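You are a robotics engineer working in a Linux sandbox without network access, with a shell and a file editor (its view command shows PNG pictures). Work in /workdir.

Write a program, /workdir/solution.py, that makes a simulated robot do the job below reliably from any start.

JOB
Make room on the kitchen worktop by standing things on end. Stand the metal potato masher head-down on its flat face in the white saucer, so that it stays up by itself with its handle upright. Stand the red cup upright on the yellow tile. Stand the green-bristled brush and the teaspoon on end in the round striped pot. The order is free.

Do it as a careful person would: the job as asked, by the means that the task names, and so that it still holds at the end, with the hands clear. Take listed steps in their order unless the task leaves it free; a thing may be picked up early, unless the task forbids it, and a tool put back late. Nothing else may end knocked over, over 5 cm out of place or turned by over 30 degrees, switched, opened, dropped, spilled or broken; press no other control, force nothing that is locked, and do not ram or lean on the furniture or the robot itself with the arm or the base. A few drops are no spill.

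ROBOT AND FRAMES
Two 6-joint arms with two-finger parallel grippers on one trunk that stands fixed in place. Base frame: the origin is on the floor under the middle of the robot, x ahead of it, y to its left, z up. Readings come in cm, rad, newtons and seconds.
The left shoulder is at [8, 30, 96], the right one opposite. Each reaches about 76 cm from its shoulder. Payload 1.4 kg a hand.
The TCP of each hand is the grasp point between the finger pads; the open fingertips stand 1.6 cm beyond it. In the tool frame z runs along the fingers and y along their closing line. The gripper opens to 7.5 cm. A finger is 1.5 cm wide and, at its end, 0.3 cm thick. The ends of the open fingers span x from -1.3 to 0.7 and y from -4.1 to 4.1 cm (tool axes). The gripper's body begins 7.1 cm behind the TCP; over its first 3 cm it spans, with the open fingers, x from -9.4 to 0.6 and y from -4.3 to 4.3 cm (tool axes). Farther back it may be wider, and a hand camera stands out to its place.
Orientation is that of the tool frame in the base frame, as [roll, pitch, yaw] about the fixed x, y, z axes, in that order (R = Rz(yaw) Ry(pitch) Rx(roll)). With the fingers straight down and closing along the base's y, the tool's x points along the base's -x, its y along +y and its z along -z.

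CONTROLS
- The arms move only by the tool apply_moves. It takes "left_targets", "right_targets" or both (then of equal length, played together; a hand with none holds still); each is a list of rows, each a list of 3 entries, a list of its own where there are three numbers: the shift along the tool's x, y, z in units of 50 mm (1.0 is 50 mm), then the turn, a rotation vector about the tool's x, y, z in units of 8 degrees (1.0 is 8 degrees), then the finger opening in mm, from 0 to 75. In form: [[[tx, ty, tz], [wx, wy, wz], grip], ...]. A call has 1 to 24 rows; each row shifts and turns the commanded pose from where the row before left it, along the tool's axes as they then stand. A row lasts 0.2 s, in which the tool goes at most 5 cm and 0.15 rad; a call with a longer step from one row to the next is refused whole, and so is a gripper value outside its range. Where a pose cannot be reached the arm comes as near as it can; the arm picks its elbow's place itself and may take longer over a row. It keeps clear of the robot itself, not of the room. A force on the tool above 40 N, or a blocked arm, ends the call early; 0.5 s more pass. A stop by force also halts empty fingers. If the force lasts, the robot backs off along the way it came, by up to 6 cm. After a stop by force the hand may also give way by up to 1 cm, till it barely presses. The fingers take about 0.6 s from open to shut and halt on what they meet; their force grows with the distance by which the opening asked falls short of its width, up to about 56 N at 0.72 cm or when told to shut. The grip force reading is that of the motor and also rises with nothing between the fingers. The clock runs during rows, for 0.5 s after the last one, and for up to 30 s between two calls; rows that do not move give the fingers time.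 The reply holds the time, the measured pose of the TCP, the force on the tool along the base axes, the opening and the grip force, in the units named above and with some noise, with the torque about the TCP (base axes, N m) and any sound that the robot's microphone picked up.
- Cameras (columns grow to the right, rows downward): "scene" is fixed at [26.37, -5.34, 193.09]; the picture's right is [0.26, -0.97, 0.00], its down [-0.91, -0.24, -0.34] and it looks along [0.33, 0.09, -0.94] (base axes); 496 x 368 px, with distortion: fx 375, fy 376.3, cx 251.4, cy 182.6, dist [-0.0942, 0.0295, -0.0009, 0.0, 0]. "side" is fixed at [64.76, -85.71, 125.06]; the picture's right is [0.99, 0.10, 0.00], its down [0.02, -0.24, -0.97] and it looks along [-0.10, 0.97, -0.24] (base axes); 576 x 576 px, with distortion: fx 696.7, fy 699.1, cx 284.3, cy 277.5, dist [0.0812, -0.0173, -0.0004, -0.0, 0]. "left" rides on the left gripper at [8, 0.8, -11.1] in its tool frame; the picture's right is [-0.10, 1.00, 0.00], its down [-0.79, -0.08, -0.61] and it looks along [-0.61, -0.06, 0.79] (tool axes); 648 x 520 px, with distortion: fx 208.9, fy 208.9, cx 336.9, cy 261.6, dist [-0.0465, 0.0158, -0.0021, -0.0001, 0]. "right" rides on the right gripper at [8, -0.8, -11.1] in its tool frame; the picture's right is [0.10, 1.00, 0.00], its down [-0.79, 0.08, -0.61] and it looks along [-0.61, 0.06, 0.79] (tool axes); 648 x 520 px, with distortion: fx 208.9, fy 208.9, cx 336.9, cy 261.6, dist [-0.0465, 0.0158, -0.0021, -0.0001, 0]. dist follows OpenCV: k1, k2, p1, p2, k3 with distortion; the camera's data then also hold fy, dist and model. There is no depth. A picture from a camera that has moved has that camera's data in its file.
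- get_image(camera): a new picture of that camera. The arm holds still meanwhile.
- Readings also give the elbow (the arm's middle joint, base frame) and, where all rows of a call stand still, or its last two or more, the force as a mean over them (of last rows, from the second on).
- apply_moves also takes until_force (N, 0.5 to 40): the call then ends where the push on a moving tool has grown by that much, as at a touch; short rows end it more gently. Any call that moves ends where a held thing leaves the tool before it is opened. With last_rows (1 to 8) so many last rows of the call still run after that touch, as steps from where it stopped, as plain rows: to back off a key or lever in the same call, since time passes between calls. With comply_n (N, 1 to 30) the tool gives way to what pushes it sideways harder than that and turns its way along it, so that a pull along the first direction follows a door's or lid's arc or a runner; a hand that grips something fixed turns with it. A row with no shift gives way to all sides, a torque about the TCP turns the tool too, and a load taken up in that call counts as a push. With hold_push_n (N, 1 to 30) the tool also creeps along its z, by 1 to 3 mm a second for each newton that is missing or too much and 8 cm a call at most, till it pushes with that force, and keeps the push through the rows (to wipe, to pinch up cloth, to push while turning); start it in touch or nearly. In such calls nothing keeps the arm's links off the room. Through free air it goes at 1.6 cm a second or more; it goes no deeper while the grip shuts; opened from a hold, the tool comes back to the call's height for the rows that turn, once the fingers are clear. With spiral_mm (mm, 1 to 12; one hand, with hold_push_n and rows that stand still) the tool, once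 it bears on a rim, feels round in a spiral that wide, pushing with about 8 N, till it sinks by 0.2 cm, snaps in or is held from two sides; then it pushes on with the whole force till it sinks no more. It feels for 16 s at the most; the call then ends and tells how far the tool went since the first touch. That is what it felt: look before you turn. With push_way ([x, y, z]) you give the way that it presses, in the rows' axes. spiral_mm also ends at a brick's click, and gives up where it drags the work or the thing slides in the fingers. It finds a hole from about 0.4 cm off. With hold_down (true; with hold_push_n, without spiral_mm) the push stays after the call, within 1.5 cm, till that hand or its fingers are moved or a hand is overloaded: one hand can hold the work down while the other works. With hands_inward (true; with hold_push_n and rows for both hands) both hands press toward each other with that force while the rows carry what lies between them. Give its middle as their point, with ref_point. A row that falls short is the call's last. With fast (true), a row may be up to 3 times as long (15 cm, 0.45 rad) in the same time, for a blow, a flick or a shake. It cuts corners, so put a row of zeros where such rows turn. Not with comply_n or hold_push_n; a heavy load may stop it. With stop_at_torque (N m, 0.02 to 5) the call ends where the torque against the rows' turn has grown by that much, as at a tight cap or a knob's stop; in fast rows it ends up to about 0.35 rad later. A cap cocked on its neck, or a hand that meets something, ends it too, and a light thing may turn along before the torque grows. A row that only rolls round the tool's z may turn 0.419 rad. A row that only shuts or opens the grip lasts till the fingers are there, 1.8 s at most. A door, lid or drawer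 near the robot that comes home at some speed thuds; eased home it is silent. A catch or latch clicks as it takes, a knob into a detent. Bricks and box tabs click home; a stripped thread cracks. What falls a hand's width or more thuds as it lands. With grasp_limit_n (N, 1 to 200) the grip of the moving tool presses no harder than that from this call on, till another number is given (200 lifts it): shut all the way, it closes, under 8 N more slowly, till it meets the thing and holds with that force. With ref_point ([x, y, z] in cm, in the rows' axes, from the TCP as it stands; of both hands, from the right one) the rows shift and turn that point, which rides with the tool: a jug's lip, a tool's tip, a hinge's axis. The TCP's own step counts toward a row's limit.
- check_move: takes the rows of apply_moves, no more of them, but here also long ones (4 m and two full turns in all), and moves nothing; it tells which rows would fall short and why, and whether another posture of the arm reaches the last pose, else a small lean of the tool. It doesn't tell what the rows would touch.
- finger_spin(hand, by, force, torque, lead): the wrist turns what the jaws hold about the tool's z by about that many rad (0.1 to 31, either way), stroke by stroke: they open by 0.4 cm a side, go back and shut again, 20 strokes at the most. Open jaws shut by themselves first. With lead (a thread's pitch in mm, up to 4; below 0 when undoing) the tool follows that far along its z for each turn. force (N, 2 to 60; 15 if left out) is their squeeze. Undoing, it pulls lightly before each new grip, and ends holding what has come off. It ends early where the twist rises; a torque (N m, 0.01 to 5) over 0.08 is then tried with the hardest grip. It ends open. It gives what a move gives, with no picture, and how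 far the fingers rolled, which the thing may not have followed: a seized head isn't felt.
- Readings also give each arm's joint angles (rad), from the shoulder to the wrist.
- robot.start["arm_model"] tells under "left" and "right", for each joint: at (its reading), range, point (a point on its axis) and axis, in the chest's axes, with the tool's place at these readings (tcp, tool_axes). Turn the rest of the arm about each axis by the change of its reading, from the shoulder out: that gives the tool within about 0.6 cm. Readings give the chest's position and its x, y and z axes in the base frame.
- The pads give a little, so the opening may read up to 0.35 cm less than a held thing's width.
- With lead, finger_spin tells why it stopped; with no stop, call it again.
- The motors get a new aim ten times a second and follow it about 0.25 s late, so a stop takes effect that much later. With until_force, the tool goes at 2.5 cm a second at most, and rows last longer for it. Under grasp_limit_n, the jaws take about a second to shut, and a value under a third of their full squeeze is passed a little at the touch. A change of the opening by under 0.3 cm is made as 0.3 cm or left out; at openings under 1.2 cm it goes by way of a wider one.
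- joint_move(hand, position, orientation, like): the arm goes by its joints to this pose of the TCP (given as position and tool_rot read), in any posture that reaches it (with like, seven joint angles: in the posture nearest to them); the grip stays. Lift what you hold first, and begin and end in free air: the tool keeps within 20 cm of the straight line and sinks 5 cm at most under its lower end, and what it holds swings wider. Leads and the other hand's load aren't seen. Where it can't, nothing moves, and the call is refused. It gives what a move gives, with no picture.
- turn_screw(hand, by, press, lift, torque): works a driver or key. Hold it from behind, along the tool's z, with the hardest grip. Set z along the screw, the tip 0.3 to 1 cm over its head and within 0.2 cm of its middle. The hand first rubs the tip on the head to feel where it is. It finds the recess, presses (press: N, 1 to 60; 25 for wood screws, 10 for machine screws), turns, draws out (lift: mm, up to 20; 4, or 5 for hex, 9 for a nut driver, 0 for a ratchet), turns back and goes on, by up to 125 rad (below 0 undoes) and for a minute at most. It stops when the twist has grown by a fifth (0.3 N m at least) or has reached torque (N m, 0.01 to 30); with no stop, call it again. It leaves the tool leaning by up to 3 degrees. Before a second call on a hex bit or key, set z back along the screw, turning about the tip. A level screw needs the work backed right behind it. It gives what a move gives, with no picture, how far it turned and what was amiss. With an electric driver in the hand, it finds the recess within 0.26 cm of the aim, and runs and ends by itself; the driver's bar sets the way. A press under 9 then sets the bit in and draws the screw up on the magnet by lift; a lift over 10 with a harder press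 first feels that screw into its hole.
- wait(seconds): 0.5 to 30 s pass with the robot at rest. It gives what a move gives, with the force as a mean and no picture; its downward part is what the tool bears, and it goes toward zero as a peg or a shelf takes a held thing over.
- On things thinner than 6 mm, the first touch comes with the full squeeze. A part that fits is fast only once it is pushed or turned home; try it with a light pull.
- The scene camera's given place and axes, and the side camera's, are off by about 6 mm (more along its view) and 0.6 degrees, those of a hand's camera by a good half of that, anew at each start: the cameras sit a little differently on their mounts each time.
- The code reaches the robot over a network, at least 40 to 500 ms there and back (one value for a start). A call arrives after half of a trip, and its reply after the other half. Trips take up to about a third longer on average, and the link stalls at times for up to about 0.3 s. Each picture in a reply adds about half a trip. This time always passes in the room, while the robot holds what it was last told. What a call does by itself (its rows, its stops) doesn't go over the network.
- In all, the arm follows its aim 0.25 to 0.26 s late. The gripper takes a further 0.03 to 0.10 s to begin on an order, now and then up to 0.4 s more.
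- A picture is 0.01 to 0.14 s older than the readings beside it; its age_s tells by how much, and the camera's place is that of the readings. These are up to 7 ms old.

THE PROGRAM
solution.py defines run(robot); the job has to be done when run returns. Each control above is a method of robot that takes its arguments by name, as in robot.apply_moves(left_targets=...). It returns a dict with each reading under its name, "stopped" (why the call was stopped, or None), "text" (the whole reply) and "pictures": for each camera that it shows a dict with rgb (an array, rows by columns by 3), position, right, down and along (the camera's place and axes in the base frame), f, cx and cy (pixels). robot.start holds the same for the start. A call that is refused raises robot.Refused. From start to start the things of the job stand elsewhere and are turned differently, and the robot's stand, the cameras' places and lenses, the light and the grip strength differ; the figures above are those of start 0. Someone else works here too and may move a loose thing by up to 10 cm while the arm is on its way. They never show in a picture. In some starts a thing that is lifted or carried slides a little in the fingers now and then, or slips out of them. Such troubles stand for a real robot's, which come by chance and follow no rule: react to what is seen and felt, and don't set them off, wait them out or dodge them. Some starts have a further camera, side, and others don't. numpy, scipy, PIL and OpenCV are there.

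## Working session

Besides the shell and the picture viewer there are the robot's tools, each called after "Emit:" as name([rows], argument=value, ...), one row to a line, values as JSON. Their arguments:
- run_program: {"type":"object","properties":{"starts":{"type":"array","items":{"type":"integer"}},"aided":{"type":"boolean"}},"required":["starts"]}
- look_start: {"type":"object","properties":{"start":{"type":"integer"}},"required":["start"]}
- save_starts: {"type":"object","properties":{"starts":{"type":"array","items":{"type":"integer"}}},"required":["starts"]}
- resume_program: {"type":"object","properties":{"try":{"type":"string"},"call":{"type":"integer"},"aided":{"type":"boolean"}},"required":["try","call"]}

Start 0 reads:
time: 0.0
left_position: [30.62, 29.87, 88.55]
left_tool_rot: [-3.14, 0.005, 3.131]
left_force: [0.3, 0.0, -1.0]
left_wrist_torque: [0.01, 0.04, 0.0]
left_grip_width: 7.5
left_grasp_force: 0.1
left_joint angles: [0.005, 0.136, 0.0, 2.065, 0.937, 1.569, -0.005]
left_elbow: [11.59, 30.01, 122.19]
right_position: [30.73, -29.9, 88.44]
right_tool_rot: [3.135, 0.007, -3.136]
right_force: [-0.9, -1.0, 0.9]
right_wrist_torque: [-0.01, -0.03, 0.01]
right_grip_width: 7.5
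right_grasp_force: 0.1
right_joint angles: [0.0, 0.138, 0.0, 2.065, 0.93, 1.564, -0.005]
right_elbow: [11.61, -30.0, 122.11]
chest position: [0.01, 0.01, 95.99]
chest axes: [[1.0, 0.0, 0.0], [0.0, 1.0, 0.0], [0.0, 0.0, 1.0]]
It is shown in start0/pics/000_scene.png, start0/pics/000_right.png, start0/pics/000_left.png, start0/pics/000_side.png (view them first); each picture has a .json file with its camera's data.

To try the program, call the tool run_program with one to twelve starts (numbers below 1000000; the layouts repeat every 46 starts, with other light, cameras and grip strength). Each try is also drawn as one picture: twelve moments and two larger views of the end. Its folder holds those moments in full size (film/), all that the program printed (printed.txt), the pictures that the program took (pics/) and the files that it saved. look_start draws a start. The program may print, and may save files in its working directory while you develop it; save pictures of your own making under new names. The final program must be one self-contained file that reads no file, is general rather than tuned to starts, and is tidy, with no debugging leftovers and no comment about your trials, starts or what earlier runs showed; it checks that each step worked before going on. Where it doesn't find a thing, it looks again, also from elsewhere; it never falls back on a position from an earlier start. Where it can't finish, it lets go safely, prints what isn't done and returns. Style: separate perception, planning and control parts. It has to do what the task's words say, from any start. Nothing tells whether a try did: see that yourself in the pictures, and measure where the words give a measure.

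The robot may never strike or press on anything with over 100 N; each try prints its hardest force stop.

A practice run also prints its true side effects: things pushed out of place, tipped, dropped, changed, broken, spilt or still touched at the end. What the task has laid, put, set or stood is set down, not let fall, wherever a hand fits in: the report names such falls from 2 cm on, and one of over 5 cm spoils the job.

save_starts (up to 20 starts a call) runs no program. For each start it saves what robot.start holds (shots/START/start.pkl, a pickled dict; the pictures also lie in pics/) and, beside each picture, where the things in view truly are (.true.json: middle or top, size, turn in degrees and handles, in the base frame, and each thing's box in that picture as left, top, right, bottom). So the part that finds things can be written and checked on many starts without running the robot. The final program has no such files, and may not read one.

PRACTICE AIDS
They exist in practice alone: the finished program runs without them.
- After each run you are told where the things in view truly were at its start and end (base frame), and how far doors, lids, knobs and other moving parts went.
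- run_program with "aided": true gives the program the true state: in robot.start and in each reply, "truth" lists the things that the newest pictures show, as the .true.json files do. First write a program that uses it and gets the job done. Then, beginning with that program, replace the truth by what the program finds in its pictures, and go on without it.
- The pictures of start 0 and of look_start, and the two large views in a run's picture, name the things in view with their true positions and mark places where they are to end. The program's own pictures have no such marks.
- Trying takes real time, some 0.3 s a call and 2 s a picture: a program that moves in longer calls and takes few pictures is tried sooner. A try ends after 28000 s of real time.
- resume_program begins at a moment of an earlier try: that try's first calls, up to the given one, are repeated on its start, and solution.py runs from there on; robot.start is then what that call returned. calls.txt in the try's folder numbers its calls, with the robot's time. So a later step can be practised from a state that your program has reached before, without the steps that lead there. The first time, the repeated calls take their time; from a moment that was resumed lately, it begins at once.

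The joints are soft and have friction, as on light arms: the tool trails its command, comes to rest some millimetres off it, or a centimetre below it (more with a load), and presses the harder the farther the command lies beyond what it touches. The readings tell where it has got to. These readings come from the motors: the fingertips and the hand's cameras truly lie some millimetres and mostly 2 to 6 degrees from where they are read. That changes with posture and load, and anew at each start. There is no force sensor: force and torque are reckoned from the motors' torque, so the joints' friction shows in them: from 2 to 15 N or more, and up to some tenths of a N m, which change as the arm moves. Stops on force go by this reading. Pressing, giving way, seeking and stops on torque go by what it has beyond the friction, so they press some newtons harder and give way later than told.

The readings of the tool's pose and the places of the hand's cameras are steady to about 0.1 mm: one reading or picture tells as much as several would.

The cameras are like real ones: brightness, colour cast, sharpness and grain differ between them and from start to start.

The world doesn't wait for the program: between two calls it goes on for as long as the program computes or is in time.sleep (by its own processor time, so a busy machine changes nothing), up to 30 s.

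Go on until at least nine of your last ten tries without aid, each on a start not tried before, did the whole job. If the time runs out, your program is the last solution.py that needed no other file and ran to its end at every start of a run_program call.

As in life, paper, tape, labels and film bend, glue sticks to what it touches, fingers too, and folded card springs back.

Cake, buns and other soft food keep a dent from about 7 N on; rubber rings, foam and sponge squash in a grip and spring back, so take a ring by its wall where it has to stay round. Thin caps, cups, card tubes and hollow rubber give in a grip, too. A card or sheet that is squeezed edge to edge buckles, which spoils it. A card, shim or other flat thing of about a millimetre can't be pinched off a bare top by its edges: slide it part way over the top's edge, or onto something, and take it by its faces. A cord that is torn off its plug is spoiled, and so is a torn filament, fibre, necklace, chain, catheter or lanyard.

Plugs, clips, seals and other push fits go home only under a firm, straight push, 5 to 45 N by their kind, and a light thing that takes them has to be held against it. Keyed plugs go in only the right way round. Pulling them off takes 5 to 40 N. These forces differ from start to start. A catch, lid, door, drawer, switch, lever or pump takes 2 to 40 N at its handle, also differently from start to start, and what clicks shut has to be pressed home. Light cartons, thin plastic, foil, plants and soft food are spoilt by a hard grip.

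```bash
cd /workdir; ls -laR . | head -50; cat start0/pics/*.json; nproc; free -g; python3 -V; pip list 2>/dev/null
```

```text
.:
total 16
drwxr-xr-x  4 agent agent 4096 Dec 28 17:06 .
drwxr-xr-x 22 root  root  4096 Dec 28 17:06 ..
drwxr-xr-x  2 agent agent 4096 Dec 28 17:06 pics
drwxr-xr-x  3 agent agent 4096 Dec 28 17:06 start0

./pics:
total 8
drwxr-xr-x 2 agent agent 4096 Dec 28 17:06 .
drwxr-xr-x 4 agent agent 4096 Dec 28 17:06 ..

./start0:
total 12
drwxr-xr-x 3 agent agent 4096 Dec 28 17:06 .
drwxr-xr-x 4 agent agent 4096 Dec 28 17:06 ..
drwxr-xr-x 2 agent agent 4096 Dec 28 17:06 pics

./start0/pics:
total 1720
drwxr-xr-x 2 agent agent   4096 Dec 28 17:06 .
drwxr-xr-x 3 agent agent   4096 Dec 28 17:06 ..
-rw-r--r-- 1 agent agent    275 Jan  1  1970 000_left.json
-rw-r--r-- 1 agent agent 413264 Jan  1  1970 000_left.png
-rw-r--r-- 1 agent agent    275 Jan  1  1970 000_right.json
-rw-r--r-- 1 agent agent 452430 Jan  1  1970 000_right.png
-rw-r--r-- 1 agent agent    270 Jan  1  1970 000_scene.json
-rw-r--r-- 1 agent agent 331705 Jan  1  1970 000_scene.png
-rw-r--r-- 1 agent agent    273 Jan  1  1970 000_side.json
-rw-r--r-- 1 agent agent 533150 Jan  1  1970 000_side.png
{"position": [22.44, 30.77, 99.6], "right": [0.1071, 0.9942, 0.0002], "down": [0.7831, -0.0844, 0.6162], "along": [0.6126, -0.0658, -0.7876], "f": 208.9, "cx": 336.9, "cy": 261.6, "fy": 208.9, "dist": [-0.0465, 0.0158, -0.0021, -0.0001, 0], "model": "radial", "age_s": 0.019}{"position": [22.6, -30.76, 99.51], "right": [-0.1038, 0.9946, 0.0082], "down": [0.7815, 0.0765, 0.6192], "along": [0.6152, 0.0707, -0.7852], "f": 208.9, "cx": 336.9, "cy": 261.6, "fy": 208.9, "dist": [-0.0465, 0.0158, -0.0021, -0.0001, 0], "model": "radial", "age_s": 0.027}{"position": [26.37, -5.34, 193.09], "right": [0.261, -0.9653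, 0.0], "down": [-0.9062, -0.245, -0.3445], "along": [0.3326, 0.0899, -0.9388], "f": 375.0, "cx": 251.4, "cy": 182.6, "fy": 376.3, "dist": [-0.0942, 0.0295, -0.0009, 0.0, 0], "model": "radial", "age_s": 0.022}{"position": [64.76, -85.71, 125.06], "right": [0.9947, 0.1026, 0.0], "down": [0.0243, -0.2353, -0.9716], "along": [-0.0997, 0.9665, -0.2365], "f": 696.7, "cx": 284.3, "cy": 277.5, "fy": 699.1, "dist": [0.0812, -0.0173, -0.0004, -0.0, 0], "model": "radial", "age_s": 0.028}2
               total        used        free      shared  buff/cache   available
Mem:               3           0           3           0           0           3
Swap:              0           0           0
Python 3.13.15
```

View /workdir/start0/pics/000_scene.png

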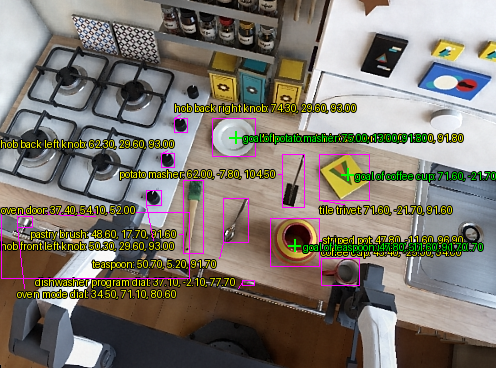

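View /workdir/start0/pics/000_side.png

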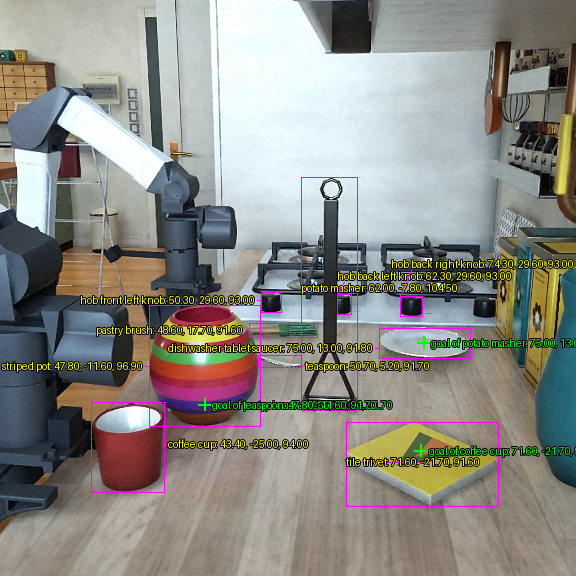

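View /workdir/start0/pics/000_left.png

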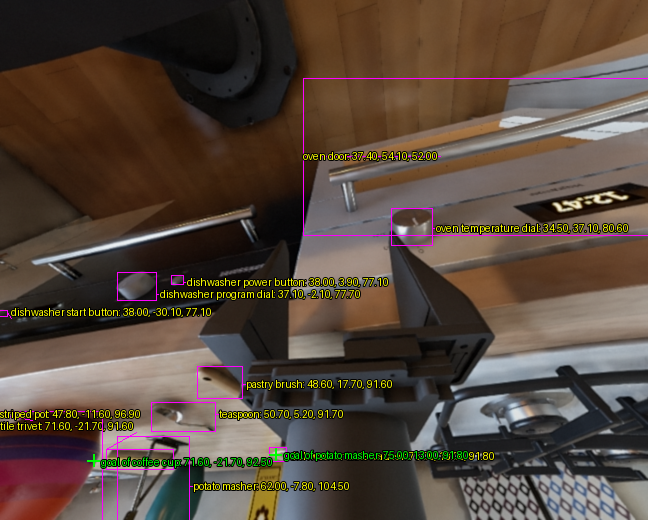

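View /workdir/start0/pics/000_right.png

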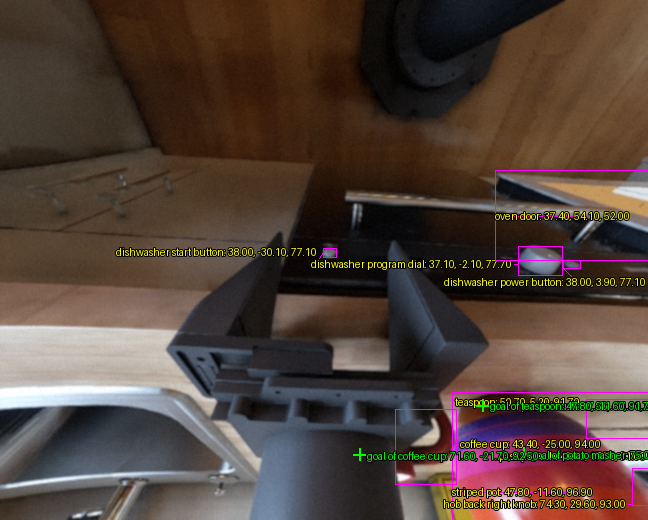

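Emit:
save_starts(starts=[0,1,2,3,4,5,6,7,8,9,10,11,12,13,14,15,16,17,18,19])

```text
shots/0: start.pkl, pics/000_scene.true.json, pics/000_right.true.json, pics/000_left.true.json, pics/000_side.true.json
shots/1: start.pkl, pics/000_scene.true.json, pics/000_right.true.json, pics/000_left.true.json, pics/000_side.true.json
shots/2: start.pkl, pics/000_scene.true.json, pics/000_right.true.json, pics/000_left.true.json, pics/000_side.true.json
shots/3: start.pkl, pics/000_scene.true.json, pics/000_right.true.json, pics/000_left.true.json, pics/000_side.true.json
shots/4: start.pkl, pics/000_scene.true.json, pics/000_right.true.json, pics/000_left.true.json, pics/000_side.true.json
shots/5: start.pkl, pics/000_scene.true.json, pics/000_right.true.json, pics/000_left.true.json, pics/000_side.true.json
shots/6: start.pkl, pics/000_scene.true.json, pics/000_right.true.json, pics/000_left.true.json, pics/000_side.true.json
shots/7: start.pkl, pics/000_scene.true.json, pics/000_right.true.json, pics/000_left.true.json, pics/000_side.true.json
shots/8: start.pkl, pics/000_scene.true.json, pics/000_right.true.json, pics/000_left.true.json, pics/000_side.true.json
shots/9: start.pkl, pics/000_scene.true.json, pics/000_right.true.json, pics/000_left.true.json, pics/000_side.true.json
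shots/10: start.pkl, pics/000_scene.true.json, pics/000_right.true.json, pics/000_left.true.json, pics/000_side.true.json
shots/11: start.pkl, pics/000_scene.true.json, pics/000_right.true.json, pics/000_left.true.json, pics/000_side.true.json
shots/12: start.pkl, pics/000_scene.true.json, pics/000_right.true.json, pics/000_left.true.json, pics/000_side.true.json
shots/13: start.pkl, pics/000_scene.true.json, pics/000_right.true.json, pics/000_left.true.json, pics/000_side.true.json
shots/14: start.pkl, pics/000_scene.true.json, pics/000_right.true.json, pics/000_left.true.json, pics/000_side.true.json
shots/15: start.pkl, pics/000_scene.true.json, pics/000_right.true.json, pics/000_left.true.json, pics/000_side.true.json
shots/16: start.pkl, pics/000_scene.true.json, pics/000_right.true.json, pics/000_left.true.json, pics/000_side.true.json
shots/17: start.pkl, pics/000_scene.true.json, pics/000_right.true.json, pics/000_left.true.json, pics/000_side.true.json
shots/18: start.pkl, pics/000_scene.true.json, pics/000_right.true.json, pics/000_left.true.json, pics/000_side.true.json
shots/19: start.pkl, pics/000_scene.true.json, pics/000_right.true.json, pics/000_left.true.json, pics/000_side.true.json
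```

```bash
cd /workdir; python3 -c "
import numpy, scipy, cv2, PIL; print(numpy.__version__, scipy.__version__, cv2.__version__, PIL.__version__)"; python3 -c "help('modules')" 2>/dev/null | tail -80; which gcc cc g++
```

```text
2.3.5 1.16.1 4.12.0 12.3.0
__future__          _string             fileinput           resource
__hello__           _strptime           fnmatch             rlcompleter
__phello__          _struct             fractions           robot_link
_abc                _suggestions        fsspec              runpy
_aix_support        _symtable           ftplib              sched
_android_support    _sysconfig          functools           scipy
_apple_support      _sysconfigdata__linux_x86_64-linux-gnu gc                  secrets
_ast                _testbuffer         genericpath         select
_asyncio            _testcapi           getopt              selectors
_bisect             _testclinic         getpass             shelve
_blake2             _testclinic_limited gettext             shlex
_bz2                _testexternalinspection glfw                shutil
_codecs             _testimportmultiple glob                signal
_codecs_cn          _testinternalcapi   graphlib            site
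_codecs_hk          _testlimitedcapi    grp                 smtplib
_codecs_iso2022     _testmultiphase     gzip                socket
_codecs_jp          _testsinglephase    hashlib             socketserver
_codecs_kr          _thread             heapq               sqlite3
_codecs_tw          _threading_local    hmac                sre_compile
_collections        _tokenize           html                sre_constants
_collections_abc    _tracemalloc        http                sre_parse
_colorize           _typing             idlelib             ssl
_compat_pickle      _uuid               imaplib             stat
_compression        _warnings           importlib           statistics
_contextvars        _weakref            importlib_resources string
_csv                _weakrefset         inspect             stringprep
_ctypes             _xxtestfuzz         io                  struct
_ctypes_test        _zoneinfo           ipaddress           subprocess
_curses             abc                 itertools           symtable
_curses_panel       absl                json                sys
_datetime           antigravity         keyword             sysconfig
_dbm                argparse            linecache           syslog
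_decimal            array               locale              tabnanny
_elementtree        ast                 logging             tarfile
_functools          asyncio             lzma                tempfile
_gdbm               atexit              mailbox             termios
_hashlib            base64              marshal             test
_heapq              bdb                 math                textwrap
_imp                binascii            mimetypes           this
_interpchannels     bisect              mmap                threading
_interpqueues       builtins            modulefinder        time
_interpreters       bz2                 mujoco              timeit
_io                 cProfile            multiprocessing     tkinter
_ios_support        calendar            netrc               token
_json               cmath               ntpath              tokenize
_locale             cmd                 nturl2path          tomllib
_lsprof             code                numbers             trace
_lzma               codecs              numpy               traceback
_markupbase         codeop              opcode              tracemalloc
_md5                collections         operator            tty
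_multibytecodec     colorsys            optparse            turtle
_multiprocessing    compileall          os                  turtledemo
_opcode             concurrent          pathlib             types
_opcode_metadata    configparser        pdb                 typing
_operator           contextlib          pickle              typing_extensions
_osx_support        contextvars         pickletools         unicodedata
_pickle             copy                pkgutil             unittest
_posixshmem         copyreg             platform            urllib
_posixsubprocess    csv                 plistlib            uuid
_py_abc             ctypes              poplib              venv
_pydatetime         curses              posix               warnings
_pydecimal          cv2                 posixpath           wave
_pyio               dataclasses         pprint              weakref
_pylong             datetime            profile             webbrowser
_pyrepl             dbm                 pstats              wsgiref
_queue              decimal             pty                 xml
_random             difflib             pwd                 xmlrpc
_sha1               dis                 py_compile          xxlimited
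_sha2               doctest             pyclbr              xxlimited_35
_sha3               email               pydoc               xxsubtype
_signal             encodings           pydoc_data          zipapp
_sitebuiltins       ensurepip           pyexpat             zipfile
_socket             enum                queue               zipimport
_sqlite3            errno               quopri              zipp
_sre                etils               random              zlib
_ssl                faulthandler        re                  zoneinfo

Enter any module name to get more help.  Or, type "modules spam" to search
for modules whose name or summary contain the string "spam".
which: no gcc in (/usr/local/sbin:/usr/local/bin:/usr/sbin:/usr/bin:/sbin:/bin)
which: no cc in (/usr/local/sbin:/usr/local/bin:/usr/sbin:/usr/bin:/sbin:/bin)
which: no g++ in (/usr/local/sbin:/usr/local/bin:/usr/sbin:/usr/bin:/sbin:/bin)
```

Emit:
save_starts(starts=[20,21,22,23,24,25,26,27,28,29,30,31,32,33,34,35,36,37,38,39])

```text
shots/20: start.pkl, pics/000_scene.true.json, pics/000_right.true.json, pics/000_left.true.json, pics/000_side.true.json
shots/21: start.pkl, pics/000_scene.true.json, pics/000_right.true.json, pics/000_left.true.json, pics/000_side.true.json
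shots/22: start.pkl, pics/000_scene.true.json, pics/000_right.true.json, pics/000_left.true.json, pics/000_side.true.json
shots/23: start.pkl, pics/000_scene.true.json, pics/000_right.true.json, pics/000_left.true.json, pics/000_side.true.json
shots/24: start.pkl, pics/000_scene.true.json, pics/000_right.true.json, pics/000_left.true.json, pics/000_side.true.json
shots/25: start.pkl, pics/000_scene.true.json, pics/000_right.true.json, pics/000_left.true.json, pics/000_side.true.json
shots/26: start.pkl, pics/000_scene.true.json, pics/000_right.true.json, pics/000_left.true.json, pics/000_side.true.json
shots/27: start.pkl, pics/000_scene.true.json, pics/000_right.true.json, pics/000_left.true.json, pics/000_side.true.json
shots/28: start.pkl, pics/000_scene.true.json, pics/000_right.true.json, pics/000_left.true.json, pics/000_side.true.json
shots/29: start.pkl, pics/000_scene.true.json, pics/000_right.true.json, pics/000_left.true.json, pics/000_side.true.json
shots/30: start.pkl, pics/000_scene.true.json, pics/000_right.true.json, pics/000_left.true.json, pics/000_side.true.json
shots/31: start.pkl, pics/000_scene.true.json, pics/000_right.true.json, pics/000_left.true.json, pics/000_side.true.json
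shots/32: start.pkl, pics/000_scene.true.json, pics/000_right.true.json, pics/000_left.true.json, pics/000_side.true.json
shots/33: start.pkl, pics/000_scene.true.json, pics/000_right.true.json, pics/000_left.true.json, pics/000_side.true.json
shots/34: start.pkl, pics/000_scene.true.json, pics/000_right.true.json, pics/000_left.true.json, pics/000_side.true.json
shots/35: start.pkl, pics/000_scene.true.json, pics/000_right.true.json, pics/000_left.true.json, pics/000_side.true.json
shots/36: start.pkl, pics/000_scene.true.json, pics/000_right.true.json, pics/000_left.true.json, pics/000_side.true.json
shots/37: start.pkl, pics/000_scene.true.json, pics/000_right.true.json, pics/000_left.true.json, pics/000_side.true.json
shots/38: start.pkl, pics/000_scene.true.json, pics/000_right.true.json, pics/000_left.true.json, pics/000_side.true.json
shots/39: start.pkl, pics/000_scene.true.json, pics/000_right.true.json, pics/000_left.true.json, pics/000_side.true.json
```

```bash
cd /workdir; ls -R shots/0; cat shots/0/pics/000_scene.true.json; echo; python3 -c "
import pickle
s=pickle.load(open('shots/0/start.pkl','rb'))
for k,v in s.items():
    if k=='pictures':
        for c,p in v.items(): print(c,{a:(b if a!='rgb' else b.shape) for a,b in p.items()})
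    else: print(k,repr(v))
"
```

```text
shots/0:
pics
start.pkl

shots/0/pics:
000_left.json
000_left.png
000_left.true.json
000_right.json
000_right.png
000_right.true.json
000_scene.json
000_scene.png
000_scene.true.json
000_side.json
000_side.png
000_side.true.json
{"time_s": 0.0, "things": [{"name": "potato masher", "centre": [62.0, -7.8, 104.5], "size": [6.6, 3.5, 27.0], "yaw": 0.0, "tilt": 0, "foot_top_z": [91.0, 118.0], "box": [282, 154, 304, 207]}, {"name": "dishwasher tablet saucer", "centre": [75.0, 13.0, 91.8], "size": [13.0, 13.0, 1.6], "yaw": -90.0, "tilt": 0, "foot_top_z": [91.0, 92.6], "box": [212, 118, 255, 156]}, {"name": "coffee cup", "centre": [43.4, -25.0, 94.0], "size": [10.3, 6.4, 6.0], "yaw": 106.0, "tilt": 0, "foot_top_z": [91.0, 97.0], "handles": [[42.2, -20.7, 94.4]], "box": [321, 258, 359, 285]}, {"name": "tile trivet", "centre": [71.6, -21.7, 91.6], "size": [10.5, 10.5, 1.2], "yaw": 136.0, "tilt": 0, "foot_top_z": [91.0, 92.2], "box": [319, 154, 369, 200]}, {"name": "pastry brush", "centre": [48.6, 17.7, 91.6], "size": [20.6, 3.6, 1.1], "yaw": 10.0, "tilt": 0, "foot_top_z": [91.0, 92.1], "handles": [[44.8, 17.0, 91.5]], "box": [183, 180, 203, 253]}, {"name": "striped pot", "centre": [47.8, -11.6, 96.9], "size": [12.6, 12.0, 11.8], "yaw": -90.0, "tilt": 0, "foot_top_z": [91.0, 102.8], "box": [270, 218, 319, 266]}, {"name": "teaspoon", "centre": [50.7, 5.2, 91.7], "size": [14.0, 2.9, 1.4], "yaw": 171.0, "tilt": 0, "foot_top_z": [91.0, 92.4], "handles": [[52.6, 4.9, 91.7]], "box": [223, 198, 248, 242]}, {"name": "oven temperature dial", "centre": [34.5, 37.1, 80.6], "handles": [[34.2, 37.1, 80.6]], "moves": "turns", "axis": [1.0, 0.0, 0.0], "pivot": [35.6, 37.1, 80.6], "now": 0.0, "shut_open": [0.0, 260.0]}, {"name": "dishwasher start button",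 "centre": [38.0, -30.1, 77.1], "handles": [[37.8, -30.1, 77.1]], "moves": "slides", "axis": [1.0, 0.0, 0.0], "now": -0.0, "shut_open": [0.0, 0.2]}, {"name": "hob front left knob", "centre": [50.3, 29.6, 93.0], "handles": [[50.3, 29.6, 93.3]], "moves": "turns", "axis": [0.0, 0.0, -1.0], "pivot": [50.3, 29.6, 91.6], "now": 0.0, "shut_open": [0.0, 160.0], "box": [146, 190, 161, 205]}, {"name": "dishwasher power button", "centre": [38.0, 3.9, 77.1], "handles": [[37.8, 3.9, 77.1]], "moves": "slides", "axis": [1.0, 0.0, 0.0], "now": -0.0, "shut_open": [0.0, 0.2]}, {"name": "dishwasher program dial", "centre": [37.1, -2.1, 77.7], "handles": [[36.8, -2.1, 77.7]], "moves": "turns", "axis": [1.0, 0.0, 0.0], "pivot": [38.2, -2.1, 77.7], "now": 0.0, "shut_open": [0.0, 240.0], "box": [242, 280, 254, 285]}, {"name": "hob back left knob", "centre": [62.3, 29.6, 93.0], "handles": [[62.3, 29.6, 93.3]], "moves": "turns", "axis": [0.0, 0.0, -1.0], "pivot": [62.3, 29.6, 91.6], "now": 0.0, "shut_open": [0.0, 160.0], "box": [161, 153, 174, 167]}, {"name": "oven mode dial", "centre": [34.5, 71.1, 80.6], "handles": [[34.2, 71.1, 80.6]], "moves": "turns", "axis": [1.0, 0.0, 0.0], "pivot": [35.6, 71.1, 80.6], "now": 0.0, "shut_open": [0.0, 270.0], "box": [17, 216, 32, 227]}, {"name": "hob back right knob", "centre": [74.3, 29.6, 93.0], "handles": [[74.3, 29.6, 93.3]], "moves": "turns", "axis": [0.0, 0.0, -1.0], "pivot": [74.3, 29.6, 91.6], "now": 0.0, "shut_open": [0.0, 160.0], "box": [174, 118, 187, 132]}, {"name": "oven door", "centre": [37.4, 54.1, 52.0], "handles": [[30.6, 54.1, 71.5]], "moves": "turns", "axis": [0.0, -1.0, 0.0], "pivot": [36.1, 54.1, 28.2], "now": -0.0, "shut_open": [0.0, 88.0], "box": [1, 212, 189, 278]}]}
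stopped None
text 'time: 0.0\nleft_position: [30.62, 29.87, 88.55]\nleft_tool_rot: [-3.14, 0.005, 3.131]\nleft_force: [0.3, 0.0, -1.0]\nleft_wrist_torque: [0.01, 0.04, 0.0]\nleft_grip_width: 7.5\nleft_grasp_force: 0.1\nleft_joint angles: [0.005, 0.136, 0.0, 2.065, 0.937, 1.569, -0.005]\nleft_elbow: [11.59, 30.01, 122.19]\nright_position: [30.73, -29.9, 88.44]\nright_tool_rot: [3.135, 0.007, -3.136]\nright_force: [-0.9, -1.0, 0.9]\nright_wrist_torque: [-0.01, -0.03, 0.01]\nright_grip_width: 7.5\nright_grasp_force: 0.1\nright_joint angles: [0.0, 0.138, 0.0, 2.065, 0.93, 1.564, -0.005]\nright_elbow: [11.61, -30.0, 122.11]\nchest position: [0.01, 0.01, 95.99]\nchest axes: [[1.0, 0.0, 0.0], [0.0, 1.0, 0.0], [0.0, 0.0, 1.0]]'
time 0.0
left_position [30.62, 29.87, 88.55]
left_tool_rot [-3.14, 0.005, 3.131]
left_force [0.3, 0.0, -1.0]
left_wrist_torque [0.01, 0.04, 0.0]
left_grip_width 7.5
left_grasp_force 0.1
left_joint angles [0.005, 0.136, 0.0, 2.065, 0.937, 1.569, -0.005]
left_elbow [11.59, 30.01, 122.19]
right_position [30.73, -29.9, 88.44]
right_tool_rot [3.135, 0.007, -3.136]
right_force [-0.9, -1.0, 0.9]
right_wrist_torque [-0.01, -0.03, 0.01]
right_grip_width 7.5
right_grasp_force 0.1
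right_joint angles [0.0, 0.138, 0.0, 2.065, 0.93, 1.564, -0.005]
right_elbow [11.61, -30.0, 122.11]
chest position [0.01, 0.01, 95.99]
chest axes [[1.0, 0.0, 0.0], [0.0, 1.0, 0.0], [0.0, 0.0, 1.0]]
scene {'position': array([ 26.37,  -5.34, 193.09]), 'right': array([ 0.261 , -0.9653,  0.    ]), 'down': array([-0.9062, -0.245 , -0.3445]), 'along': array([ 0.3326,  0.0899, -0.9388]), 'f': 375.0, 'cx': 251.4, 'cy': 182.6, 'fy': 376.3, 'dist': array([-0.0942,  0.0295, -0.0009,  0.    ,  0.    ]), 'model': 'radial', 'age_s': 0.022, 'rgb': (368, 496, 3)}
right {'position': array([ 22.6 , -30.76,  99.51]), 'right': array([-0.1038,  0.9946,  0.0082]), 'down': array([0.7815, 0.0765, 0.6192]), 'along': array([ 0.6152,  0.0707, -0.7852]), 'f': 208.9, 'cx': 336.9, 'cy': 261.6, 'fy': 208.9, 'dist': array([-0.0465,  0.0158, -0.0021, -0.0001,  0.    ]), 'model': 'radial', 'age_s': 0.027, 'rgb': (520, 648, 3)}
left {'position': array([22.44, 30.77, 99.6 ]), 'right': array([1.071e-01, 9.942e-01, 2.000e-04]), 'down': array([ 0.7831, -0.0844,  0.6162]), 'along': array([ 0.6126, -0.0658, -0.7876]), 'f': 208.9, 'cx': 336.9, 'cy': 261.6, 'fy': 208.9, 'dist': array([-0.0465,  0.0158, -0.0021, -0.0001,  0.    ]), 'model': 'radial', 'age_s': 0.019, 'rgb': (520, 648, 3)}
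side {'position': array([ 64.76, -85.71, 125.06]), 'right': array([0.9947, 0.1026, 0.    ]), 'down': array([ 0.0243, -0.2353, -0.9716]), 'along': array([-0.0997,  0.9665, -0.2365]), 'f': 696.7, 'cx': 284.3, 'cy': 277.5, 'fy': 699.1, 'dist': array([ 0.0812, -0.0173, -0.0004, -0.    ,  0.    ]), 'model': 'radial', 'age_s': 0.028, 'rgb': (576, 576, 3)}
arm_model {'left': {'at': [0.00524, 0.13561, 0.0, 2.06385, 0.93759, 1.56923, -0.00559], 'range': [[-2.58309, 3.01942], [-1.53589, 2.05949], [0.0, 0.0], [0.03491, 3.05433], [-1.53589, 1.53589], [0.03491, 3.10669], [-2.05949, 2.05949]], 'point': [[6.0, 30.0, -4.09], [8.0, 29.99, 0.0], [8.0, 29.99, 0.0], [11.57, 29.97, 26.16], [34.91, 29.85, 16.6], [38.9, 29.83, 9.22], [34.96, 29.84, 5.67]], 'axis': [[0.0, 0.0, -1.0], [0.0052, 1.0, 0.0], [0.0, 0.0, 0.0], [0.0052, 1.0, 0.0], [0.0052, 1.0, 0.0], [1.0, -0.0052, 0.0045], [-0.0045, 0.0017, 1.0]], 'slides': [False, False, False, False, False, False, False], 'tcp': [30.62, 29.87, -7.45], 'tool_axes': [[-0.9999, 0.0109, -0.0045], [0.0109, 0.9999, -0.0016], [0.0045, -0.0017, -1.0]]}, 'right': {'at': [0.0, 0.13858, 0.0, 2.06455, 0.93096, 1.56312, -0.00489], 'range': [[-2.58309, 3.01942], [-1.53589, 2.05949], [0.0, 0.0], [0.03491, 3.05433], [-1.53589, 1.53589], [0.03491, 3.10669], [-2.05949, 2.05949]], 'point': [[6.0, -30.0, -4.09], [8.0, -30.0, 0.0], [8.0, -30.0, 0.0], [11.64, -30.0, 26.15], [34.95, -30.0, 16.51], [38.96, -30.0, 9.14], [35.04, -29.97, 5.58]], 'axis': [[0.0, 0.0, 1.0], [-0.0001, 1.0, 0.0], [0.0, 0.0, 0.0], [-0.0001, 1.0, 0.0], [-0.0001, 1.0, 0.0], [-1.0, -0.0001, -0.0076], [0.0076, 0.0076, -0.9999]], 'slides': [False, False, False, False, False, False, False], 'tcp': [30.74, -29.89, -7.56], 'tool_axes': [[-1.0, -0.005, -0.0076], [-0.0051, 1.0, 0.0076], [0.0076, 0.0076, -0.9999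]]}}
```

Emit:
save_starts(starts=[40,41,42,43,44,45,46,47,48,49,50,51,52,53,54,55,56,57,58,59])

```text
shots/40: start.pkl, pics/000_scene.true.json, pics/000_right.true.json, pics/000_left.true.json, pics/000_side.true.json
shots/41: start.pkl, pics/000_scene.true.json, pics/000_right.true.json, pics/000_left.true.json, pics/000_side.true.json
shots/42: start.pkl, pics/000_scene.true.json, pics/000_right.true.json, pics/000_left.true.json, pics/000_side.true.json
shots/43: start.pkl, pics/000_scene.true.json, pics/000_right.true.json, pics/000_left.true.json, pics/000_side.true.json
shots/44: start.pkl, pics/000_scene.true.json, pics/000_right.true.json, pics/000_left.true.json, pics/000_side.true.json
shots/45: start.pkl, pics/000_scene.true.json, pics/000_right.true.json, pics/000_left.true.json, pics/000_side.true.json
shots/46: start.pkl, pics/000_scene.true.json, pics/000_right.true.json, pics/000_left.true.json, pics/000_side.true.json
shots/47: start.pkl, pics/000_scene.true.json, pics/000_right.true.json, pics/000_left.true.json, pics/000_side.true.json
shots/48: start.pkl, pics/000_scene.true.json, pics/000_right.true.json, pics/000_left.true.json, pics/000_side.true.json
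shots/49: start.pkl, pics/000_scene.true.json, pics/000_right.true.json, pics/000_left.true.json, pics/000_side.true.json
shots/50: start.pkl, pics/000_scene.true.json, pics/000_right.true.json, pics/000_left.true.json, pics/000_side.true.json
shots/51: start.pkl, pics/000_scene.true.json, pics/000_right.true.json, pics/000_left.true.json, pics/000_side.true.json
shots/52: start.pkl, pics/000_scene.true.json, pics/000_right.true.json, pics/000_left.true.json, pics/000_side.true.json
shots/53: start.pkl, pics/000_scene.true.json, pics/000_right.true.json, pics/000_left.true.json, pics/000_side.true.json
shots/54: start.pkl, pics/000_scene.true.json, pics/000_right.true.json, pics/000_left.true.json, pics/000_side.true.json
shots/55: start.pkl, pics/000_scene.true.json, pics/000_right.true.json, pics/000_left.true.json, pics/000_side.true.json
shots/56: start.pkl, pics/000_scene.true.json, pics/000_right.true.json, pics/000_left.true.json, pics/000_side.true.json
shots/57: start.pkl, pics/000_scene.true.json, pics/000_right.true.json, pics/000_left.true.json, pics/000_side.true.json
shots/58: start.pkl, pics/000_scene.true.json, pics/000_right.true.json, pics/000_left.true.json, pics/000_side.true.json
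shots/59: start.pkl, pics/000_scene.true.json, pics/000_right.true.json, pics/000_left.true.json, pics/000_side.true.json
```

```bash
cd /workdir; mkdir -p dev view; cat > dev/common.py <<'E'
import pickle, json, numpy as np, cv2, glob, os
def load(n): return pickle.load(open(f'/workdir/shots/{n}/start.pkl','rb'))
def truth(n):
    return {t['name']:t for t in json.load(open(f'/workdir/shots/{n}/pics/000_scene.true.json'))['things']}
def starts(): return sorted(int(os.path.basename(p)) for p in glob.glob('/workdir/shots/*'))
def save(name,rgb): cv2.imwrite(f'/workdir/view/{name}.png',np.ascontiguousarray(rgb[:,:,::-1]))
def tile(ims,cols):
    h=max(i.shape[0] for i in ims); w=max(i.shape[1] for i in ims)
    rows=(len(ims)+cols-1)//cols
    out=np.zeros((rows*h,cols*w,3),np.uint8)
    for k,i in enumerate(ims): out[k//cols*h:k//cols*h+i.shape[0],k%cols*w:k%cols*w+i.shape[1]]=i
    return out
E
cd dev; python3 -c "
from common import *
names=['potato masher','dishwasher tablet saucer','coffee cup','tile trivet','pastry brush','striped pot','teaspoon']
for n in range(40):
    t=truth(n); s=load(n)
    print(n,'S' if 'side' in s['pictures'] else '-', ' | '.join((f\"{k.split()[-1][:5]} {t[k]['centre'][0]:.0f},{t[k]['centre'][1]:.0f},{t[k]['centre'][2]:.1f} y{t[k]['yaw']:.0f} t{t[k]['tilt']}\" if k in t else k+' ??') for k in names), t['hob front left knob']['centre'] if 'hob front left knob' in t else None)
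"
```

```text
0 S mashe 62,-8,104.5 y0 t0 | sauce 75,13,91.8 y-90 t0 | cup 43,-25,94.0 y106 t0 | trive 72,-22,91.6 y136 t0 | brush 49,18,91.6 y10 t0 | pot 48,-12,96.9 y-90 t0 | teasp 51,5,91.7 y171 t0 [50.3, 29.6, 93.0]
1 S mashe 62,7,104.5 y0 t0 | sauce 75,28,91.8 y-90 t0 | cup 53,-16,94.0 y-173 t0 | trive 74,6,91.6 y87 t0 | brush 51,22,91.6 y-90 t0 | pot 48,3,96.9 y-90 t0 | teasp 45,22,91.7 y82 t0 [50.3, 44.6, 93.0]
2 S mashe 62,2,104.5 y0 t0 | sauce 75,23,91.8 y-90 t0 | cup 56,-23,94.0 y91 t0 | trive 70,-13,91.6 y144 t0 | brush 51,30,91.6 y13 t0 | pot 48,-2,96.9 y-90 t0 | teasp 54,12,91.7 y-27 t0 [50.3, 39.6, 93.0]
3 S mashe 62,2,104.5 y0 t0 | sauce 75,23,91.8 y-90 t0 | cup 56,-24,94.0 y-77 t0 | trive 70,-15,91.6 y-102 t0 | brush 48,29,91.6 y-8 t0 | pot 48,-2,96.9 y-90 t0 | teasp 47,16,91.7 y-116 t0 [50.3, 39.6, 93.0]
4 S mashe 62,-3,104.5 y0 t0 | sauce 75,18,91.8 y-90 t0 | cup 53,-29,94.0 y-67 t0 | trive 68,-18,91.6 y95 t0 | brush 55,13,91.6 y-113 t0 | pot 48,-7,96.9 y-90 t0 | teasp 43,13,91.7 y-75 t0 [50.3, 34.6, 93.0]
5 S mashe 62,2,104.5 y0 t0 | sauce 75,23,91.8 y-90 t0 | cup 45,-25,94.0 y143 t0 | trive 67,-10,91.6 y54 t0 | brush 56,21,91.6 y102 t0 | pot 48,-2,96.9 y-90 t0 | teasp 42,28,91.7 y-89 t0 [50.3, 39.6, 93.0]
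6 S mashe 62,2,104.5 y0 t0 | sauce 75,23,91.8 y-90 t0 | cup 58,-23,94.0 y-71 t0 | trive 67,-10,91.6 y-93 t0 | brush 58,17,91.6 y62 t0 | pot 48,-2,96.9 y-90 t0 | teasp 41,16,91.7 y33 t0 [50.3, 39.6, 93.0]
7 S mashe 62,-3,104.5 y0 t0 | sauce 75,18,91.8 y-90 t0 | cup 49,-21,94.0 y-116 t0 | trive 66,-15,91.6 y43 t0 | brush 59,12,91.6 y-70 t0 | pot 48,-7,96.9 y-90 t0 | teasp 46,7,91.7 y-146 t0 [50.3, 34.6, 93.0]
8 S mashe 62,2,104.5 y0 t0 | sauce 75,23,91.8 y-90 t0 | cup 53,-23,94.0 y87 t0 | trive 66,-12,91.6 y30 t0 | brush 54,20,91.6 y102 t0 | pot 48,-2,96.9 y-90 t0 | teasp 39,23,91.7 y-102 t0 [50.3, 39.6, 93.0]
9 S mashe 62,2,104.5 y0 t0 | sauce 75,23,91.8 y-90 t0 | cup 50,-20,94.0 y-87 t0 | trive 65,-10,91.6 y161 t0 | brush 61,21,91.6 y110 t0 | pot 48,-2,96.9 y-90 t0 | teasp 40,17,91.7 y80 t0 [50.3, 39.6, 93.0]
10 S mashe 62,2,104.5 y0 t0 | sauce 75,23,91.8 y-90 t0 | cup 59,-28,94.0 y-81 t0 | trive 68,-12,91.6 y8 t0 | brush 53,19,91.6 y113 t0 | pot 48,-2,96.9 y-90 t0 | teasp 43,21,91.7 y106 t0 [50.3, 39.6, 93.0]
11 S mashe 62,2,104.5 y0 t0 | sauce 75,23,91.8 y-90 t0 | cup 54,-22,94.0 y-149 t0 | trive 67,-12,91.6 y103 t0 | brush 48,24,91.6 y5 t0 | pot 48,-2,96.9 y-90 t0 | teasp 45,13,91.7 y140 t0 [50.3, 39.6, 93.0]
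12 S mashe 57,-3,104.5 y0 t0 | sauce 70,18,91.8 y-90 t0 | cup 47,-22,94.0 y93 t0 | trive 62,-22,91.6 y61 t0 | brush 48,20,91.6 y-22 t0 | pot 43,-7,96.9 y-90 t0 | teasp 33,16,91.7 y78 t0 [45.3, 34.6, 93.0]
13 S mashe 62,2,104.5 y0 t0 | sauce 75,23,91.8 y-90 t0 | cup 44,-22,94.0 y21 t0 | trive 64,-10,91.6 y-36 t0 | brush 56,21,91.6 y-115 t0 | pot 48,-2,96.9 y-90 t0 | teasp 44,23,91.7 y-87 t0 [50.3, 39.6, 93.0]
14 S mashe 62,2,104.5 y0 t0 | sauce 75,23,91.8 y-90 t0 | cup 63,-22,94.0 y104 t0 | trive 68,-9,91.6 y21 t0 | brush 57,20,91.6 y-46 t0 | pot 48,-2,96.9 y-90 t0 | teasp 43,24,91.7 y94 t0 [50.3, 39.6, 93.0]
15 S mashe 57,7,104.5 y0 t0 | sauce 70,28,91.8 y-90 t0 | cup 58,-17,94.0 y110 t0 | trive 66,-4,91.6 y-173 t0 | brush 53,24,91.6 y-128 t0 | pot 43,3,96.9 y-90 t0 | teasp 38,19,91.7 y-121 t0 [45.3, 44.6, 93.0]
16 S mashe 57,-3,104.5 y0 t0 | sauce 70,18,91.8 y-90 t0 | cup 52,-21,94.0 y3 t0 | trive 67,-5,91.6 y95 t0 | brush 55,16,91.6 y-111 t0 | pot 43,-7,96.9 y-90 t0 | teasp 42,20,91.7 y69 t0 [45.3, 34.6, 93.0]
17 S mashe 62,2,104.5 y0 t0 | sauce 75,23,91.8 y-90 t0 | cup 60,-29,94.0 y-5 t0 | trive 64,-8,91.6 y-94 t0 | brush 45,13,91.6 y174 t0 | pot 48,-2,96.9 y-90 t0 | teasp 41,25,91.7 y-146 t0 [50.3, 39.6, 93.0]
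18 S mashe 62,2,104.5 y0 t0 | sauce 75,23,91.8 y-90 t0 | cup 63,-28,94.0 y-30 t0 | trive 62,-8,91.6 y87 t0 | brush 60,22,91.6 y112 t0 | pot 48,-2,96.9 y-90 t0 | teasp 41,22,91.7 y122 t0 [50.3, 39.6, 93.0]
19 S mashe 62,2,104.5 y0 t0 | sauce 75,23,91.8 y-90 t0 | cup 50,-28,94.0 y-10 t0 | trive 66,-15,91.6 y165 t0 | brush 57,22,91.6 y96 t0 | pot 48,-2,96.9 y-90 t0 | teasp 48,26,91.7 y-100 t0 [50.3, 39.6, 93.0]
20 S mashe 57,-3,104.5 y0 t0 | sauce 70,18,91.8 y-90 t0 | cup 56,-30,94.0 y112 t0 | trive 59,-13,91.6 y-116 t0 | brush 52,15,91.6 y-62 t0 | pot 43,-7,96.9 y-90 t0 | teasp 34,21,91.7 y81 t0 [45.3, 34.6, 93.0]
21 S mashe 57,-3,104.5 y0 t0 | sauce 70,18,91.8 y-90 t0 | cup 52,-30,94.0 y133 t0 | trive 66,-13,91.6 y87 t0 | brush 42,26,91.6 y166 t0 | pot 43,-7,96.9 y-90 t0 | teasp 50,14,91.7 y-141 t0 [45.3, 34.6, 93.0]
22 S mashe 62,2,104.5 y0 t0 | sauce 75,23,91.8 y-90 t0 | cup 45,-24,94.0 y-91 t0 | trive 70,-12,91.6 y-79 t0 | brush 62,17,91.6 y-107 t0 | pot 48,-2,96.9 y-90 t0 | teasp 39,14,91.7 y88 t0 [50.3, 39.6, 93.0]
23 S mashe 62,2,104.5 y0 t0 | sauce 75,23,91.8 y-90 t0 | cup 45,-24,94.0 y-80 t0 | trive 64,-16,91.6 y-28 t0 | brush 61,17,91.6 y-100 t0 | pot 48,-2,96.9 y-90 t0 | teasp 39,14,91.7 y86 t0 [50.3, 39.6, 93.0]
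24 S mashe 62,7,104.5 y0 t0 | sauce 75,28,91.8 y-90 t0 | cup 52,-20,94.0 y-131 t0 | trive 66,-7,91.6 y-71 t0 | brush 57,22,91.6 y131 t0 | pot 48,3,96.9 y-90 t0 | teasp 38,21,91.7 y-90 t0 [50.3, 44.6, 93.0]
25 S mashe 62,7,104.5 y0 t0 | sauce 75,28,91.8 y-90 t0 | cup 47,-13,94.0 y-174 t0 | trive 66,-8,91.6 y157 t0 | brush 58,31,91.6 y-38 t0 | pot 48,3,96.9 y-90 t0 | teasp 38,24,91.7 y-86 t0 [50.3, 44.6, 93.0]
26 S mashe 57,7,104.5 y0 t0 | sauce 70,28,91.8 y-90 t0 | cup 44,-19,94.0 y84 t0 | trive 61,-6,91.6 y88 t0 | brush 53,29,91.6 y-75 t0 | pot 43,3,96.9 y-90 t0 | teasp 35,28,91.7 y-105 t0 [45.3, 44.6, 93.0]
27 S mashe 57,7,104.5 y0 t0 | sauce 70,28,91.8 y-90 t0 | cup 54,-18,94.0 y159 t0 | trive 58,-4,91.6 y72 t0 | brush 53,27,91.6 y-123 t0 | pot 43,3,96.9 y-90 t0 | teasp 36,26,91.7 y74 t0 [45.3, 44.6, 93.0]
28 S mashe 62,-3,104.5 y0 t0 | sauce 75,18,91.8 y-90 t0 | cup 44,-29,94.0 y-142 t0 | trive 67,-15,91.6 y-169 t0 | brush 54,12,91.6 y-77 t0 | pot 48,-7,96.9 y-90 t0 | teasp 44,9,91.7 y82 t0 [50.3, 34.6, 93.0]
29 S mashe 62,2,104.5 y0 t0 | sauce 75,23,91.8 y-90 t0 | cup 46,-16,94.0 y-164 t0 | trive 67,-16,91.6 y-58 t0 | brush 49,20,91.6 y108 t0 | pot 48,-2,96.9 y-90 t0 | teasp 39,14,91.7 y101 t0 [50.3, 39.6, 93.0]
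30 S mashe 62,2,104.5 y0 t0 | sauce 75,23,91.8 y-90 t0 | cup 57,-28,94.0 y173 t0 | trive 69,-8,91.6 y59 t0 | brush 51,17,91.6 y-90 t0 | pot 48,-2,96.9 y-90 t0 | teasp 43,14,91.7 y71 t0 [50.3, 39.6, 93.0]
31 S mashe 62,2,104.5 y0 t0 | sauce 75,23,91.8 y-90 t0 | cup 59,-26,94.0 y-10 t0 | trive 65,-15,91.6 y-9 t0 | brush 54,15,91.6 y24 t0 | pot 48,-2,96.9 y-90 t0 | teasp 38,16,91.7 y-78 t0 [50.3, 39.6, 93.0]
32 S mashe 57,7,104.5 y0 t0 | sauce 70,28,91.8 y-90 t0 | cup 52,-18,94.0 y89 t0 | trive 56,-3,91.6 y-178 t0 | brush 46,22,91.6 y-90 t0 | pot 43,3,96.9 y-90 t0 | teasp 39,28,91.7 y70 t0 [45.3, 44.6, 93.0]
33 S mashe 62,2,104.5 y0 t0 | sauce 75,23,91.8 y-90 t0 | cup 44,-21,94.0 y-179 t0 | trive 67,-11,91.6 y12 t0 | brush 49,27,91.6 y-169 t0 | pot 48,-2,96.9 y-90 t0 | teasp 45,16,91.7 y17 t0 [50.3, 39.6, 93.0]
34 S mashe 57,-3,104.5 y0 t0 | sauce 70,18,91.8 y-90 t0 | cup 40,-31,94.0 y-80 t0 | trive 65,-14,91.6 y96 t0 | brush 54,19,91.6 y103 t0 | pot 43,-7,96.9 y-90 t0 | teasp 34,20,91.7 y98 t0 [45.3, 34.6, 93.0]
35 S mashe 57,-3,104.5 y0 t0 | sauce 70,18,91.8 y-90 t0 | cup 39,-28,94.0 y-67 t0 | trive 64,-14,91.6 y-38 t0 | brush 54,14,91.6 y-51 t0 | pot 43,-7,96.9 y-90 t0 | teasp 36,24,91.7 y142 t0 [45.3, 34.6, 93.0]
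36 S mashe 62,2,104.5 y0 t0 | sauce 75,23,91.8 y-90 t0 | cup 45,-24,94.0 y-164 t0 | trive 67,-9,91.6 y-8 t0 | brush 52,20,91.6 y-147 t0 | pot 48,-2,96.9 y-90 t0 | teasp 39,21,91.7 y-86 t0 [50.3, 39.6, 93.0]
37 S mashe 57,-3,104.5 y0 t0 | sauce 70,18,91.8 y-90 t0 | cup 52,-23,94.0 y27 t0 | trive 56,-10,91.6 y-90 t0 | brush 42,16,91.6 y88 t0 | pot 43,-7,96.9 y-90 t0 | teasp 36,23,91.7 y-92 t0 [45.3, 34.6, 93.0]
38 S mashe 62,-8,104.5 y0 t0 | sauce 75,13,91.8 y-90 t0 | cup 46,-36,94.0 y-135 t0 | trive 72,-24,91.6 y102 t0 | brush 54,10,91.6 y62 t0 | pot 48,-12,96.9 y-90 t0 | teasp 40,14,91.7 y90 t0 [50.3, 29.6, 93.0]
39 S mashe 62,2,104.5 y0 t0 | sauce 75,23,91.8 y-90 t0 | cup 41,-25,94.0 y-176 t0 | trive 67,-11,91.6 y114 t0 | brush 56,22,91.6 y-154 t0 | pot 48,-2,96.9 y-90 t0 | teasp 40,23,91.7 y-113 t0 [50.3, 39.6, 93.0]
```

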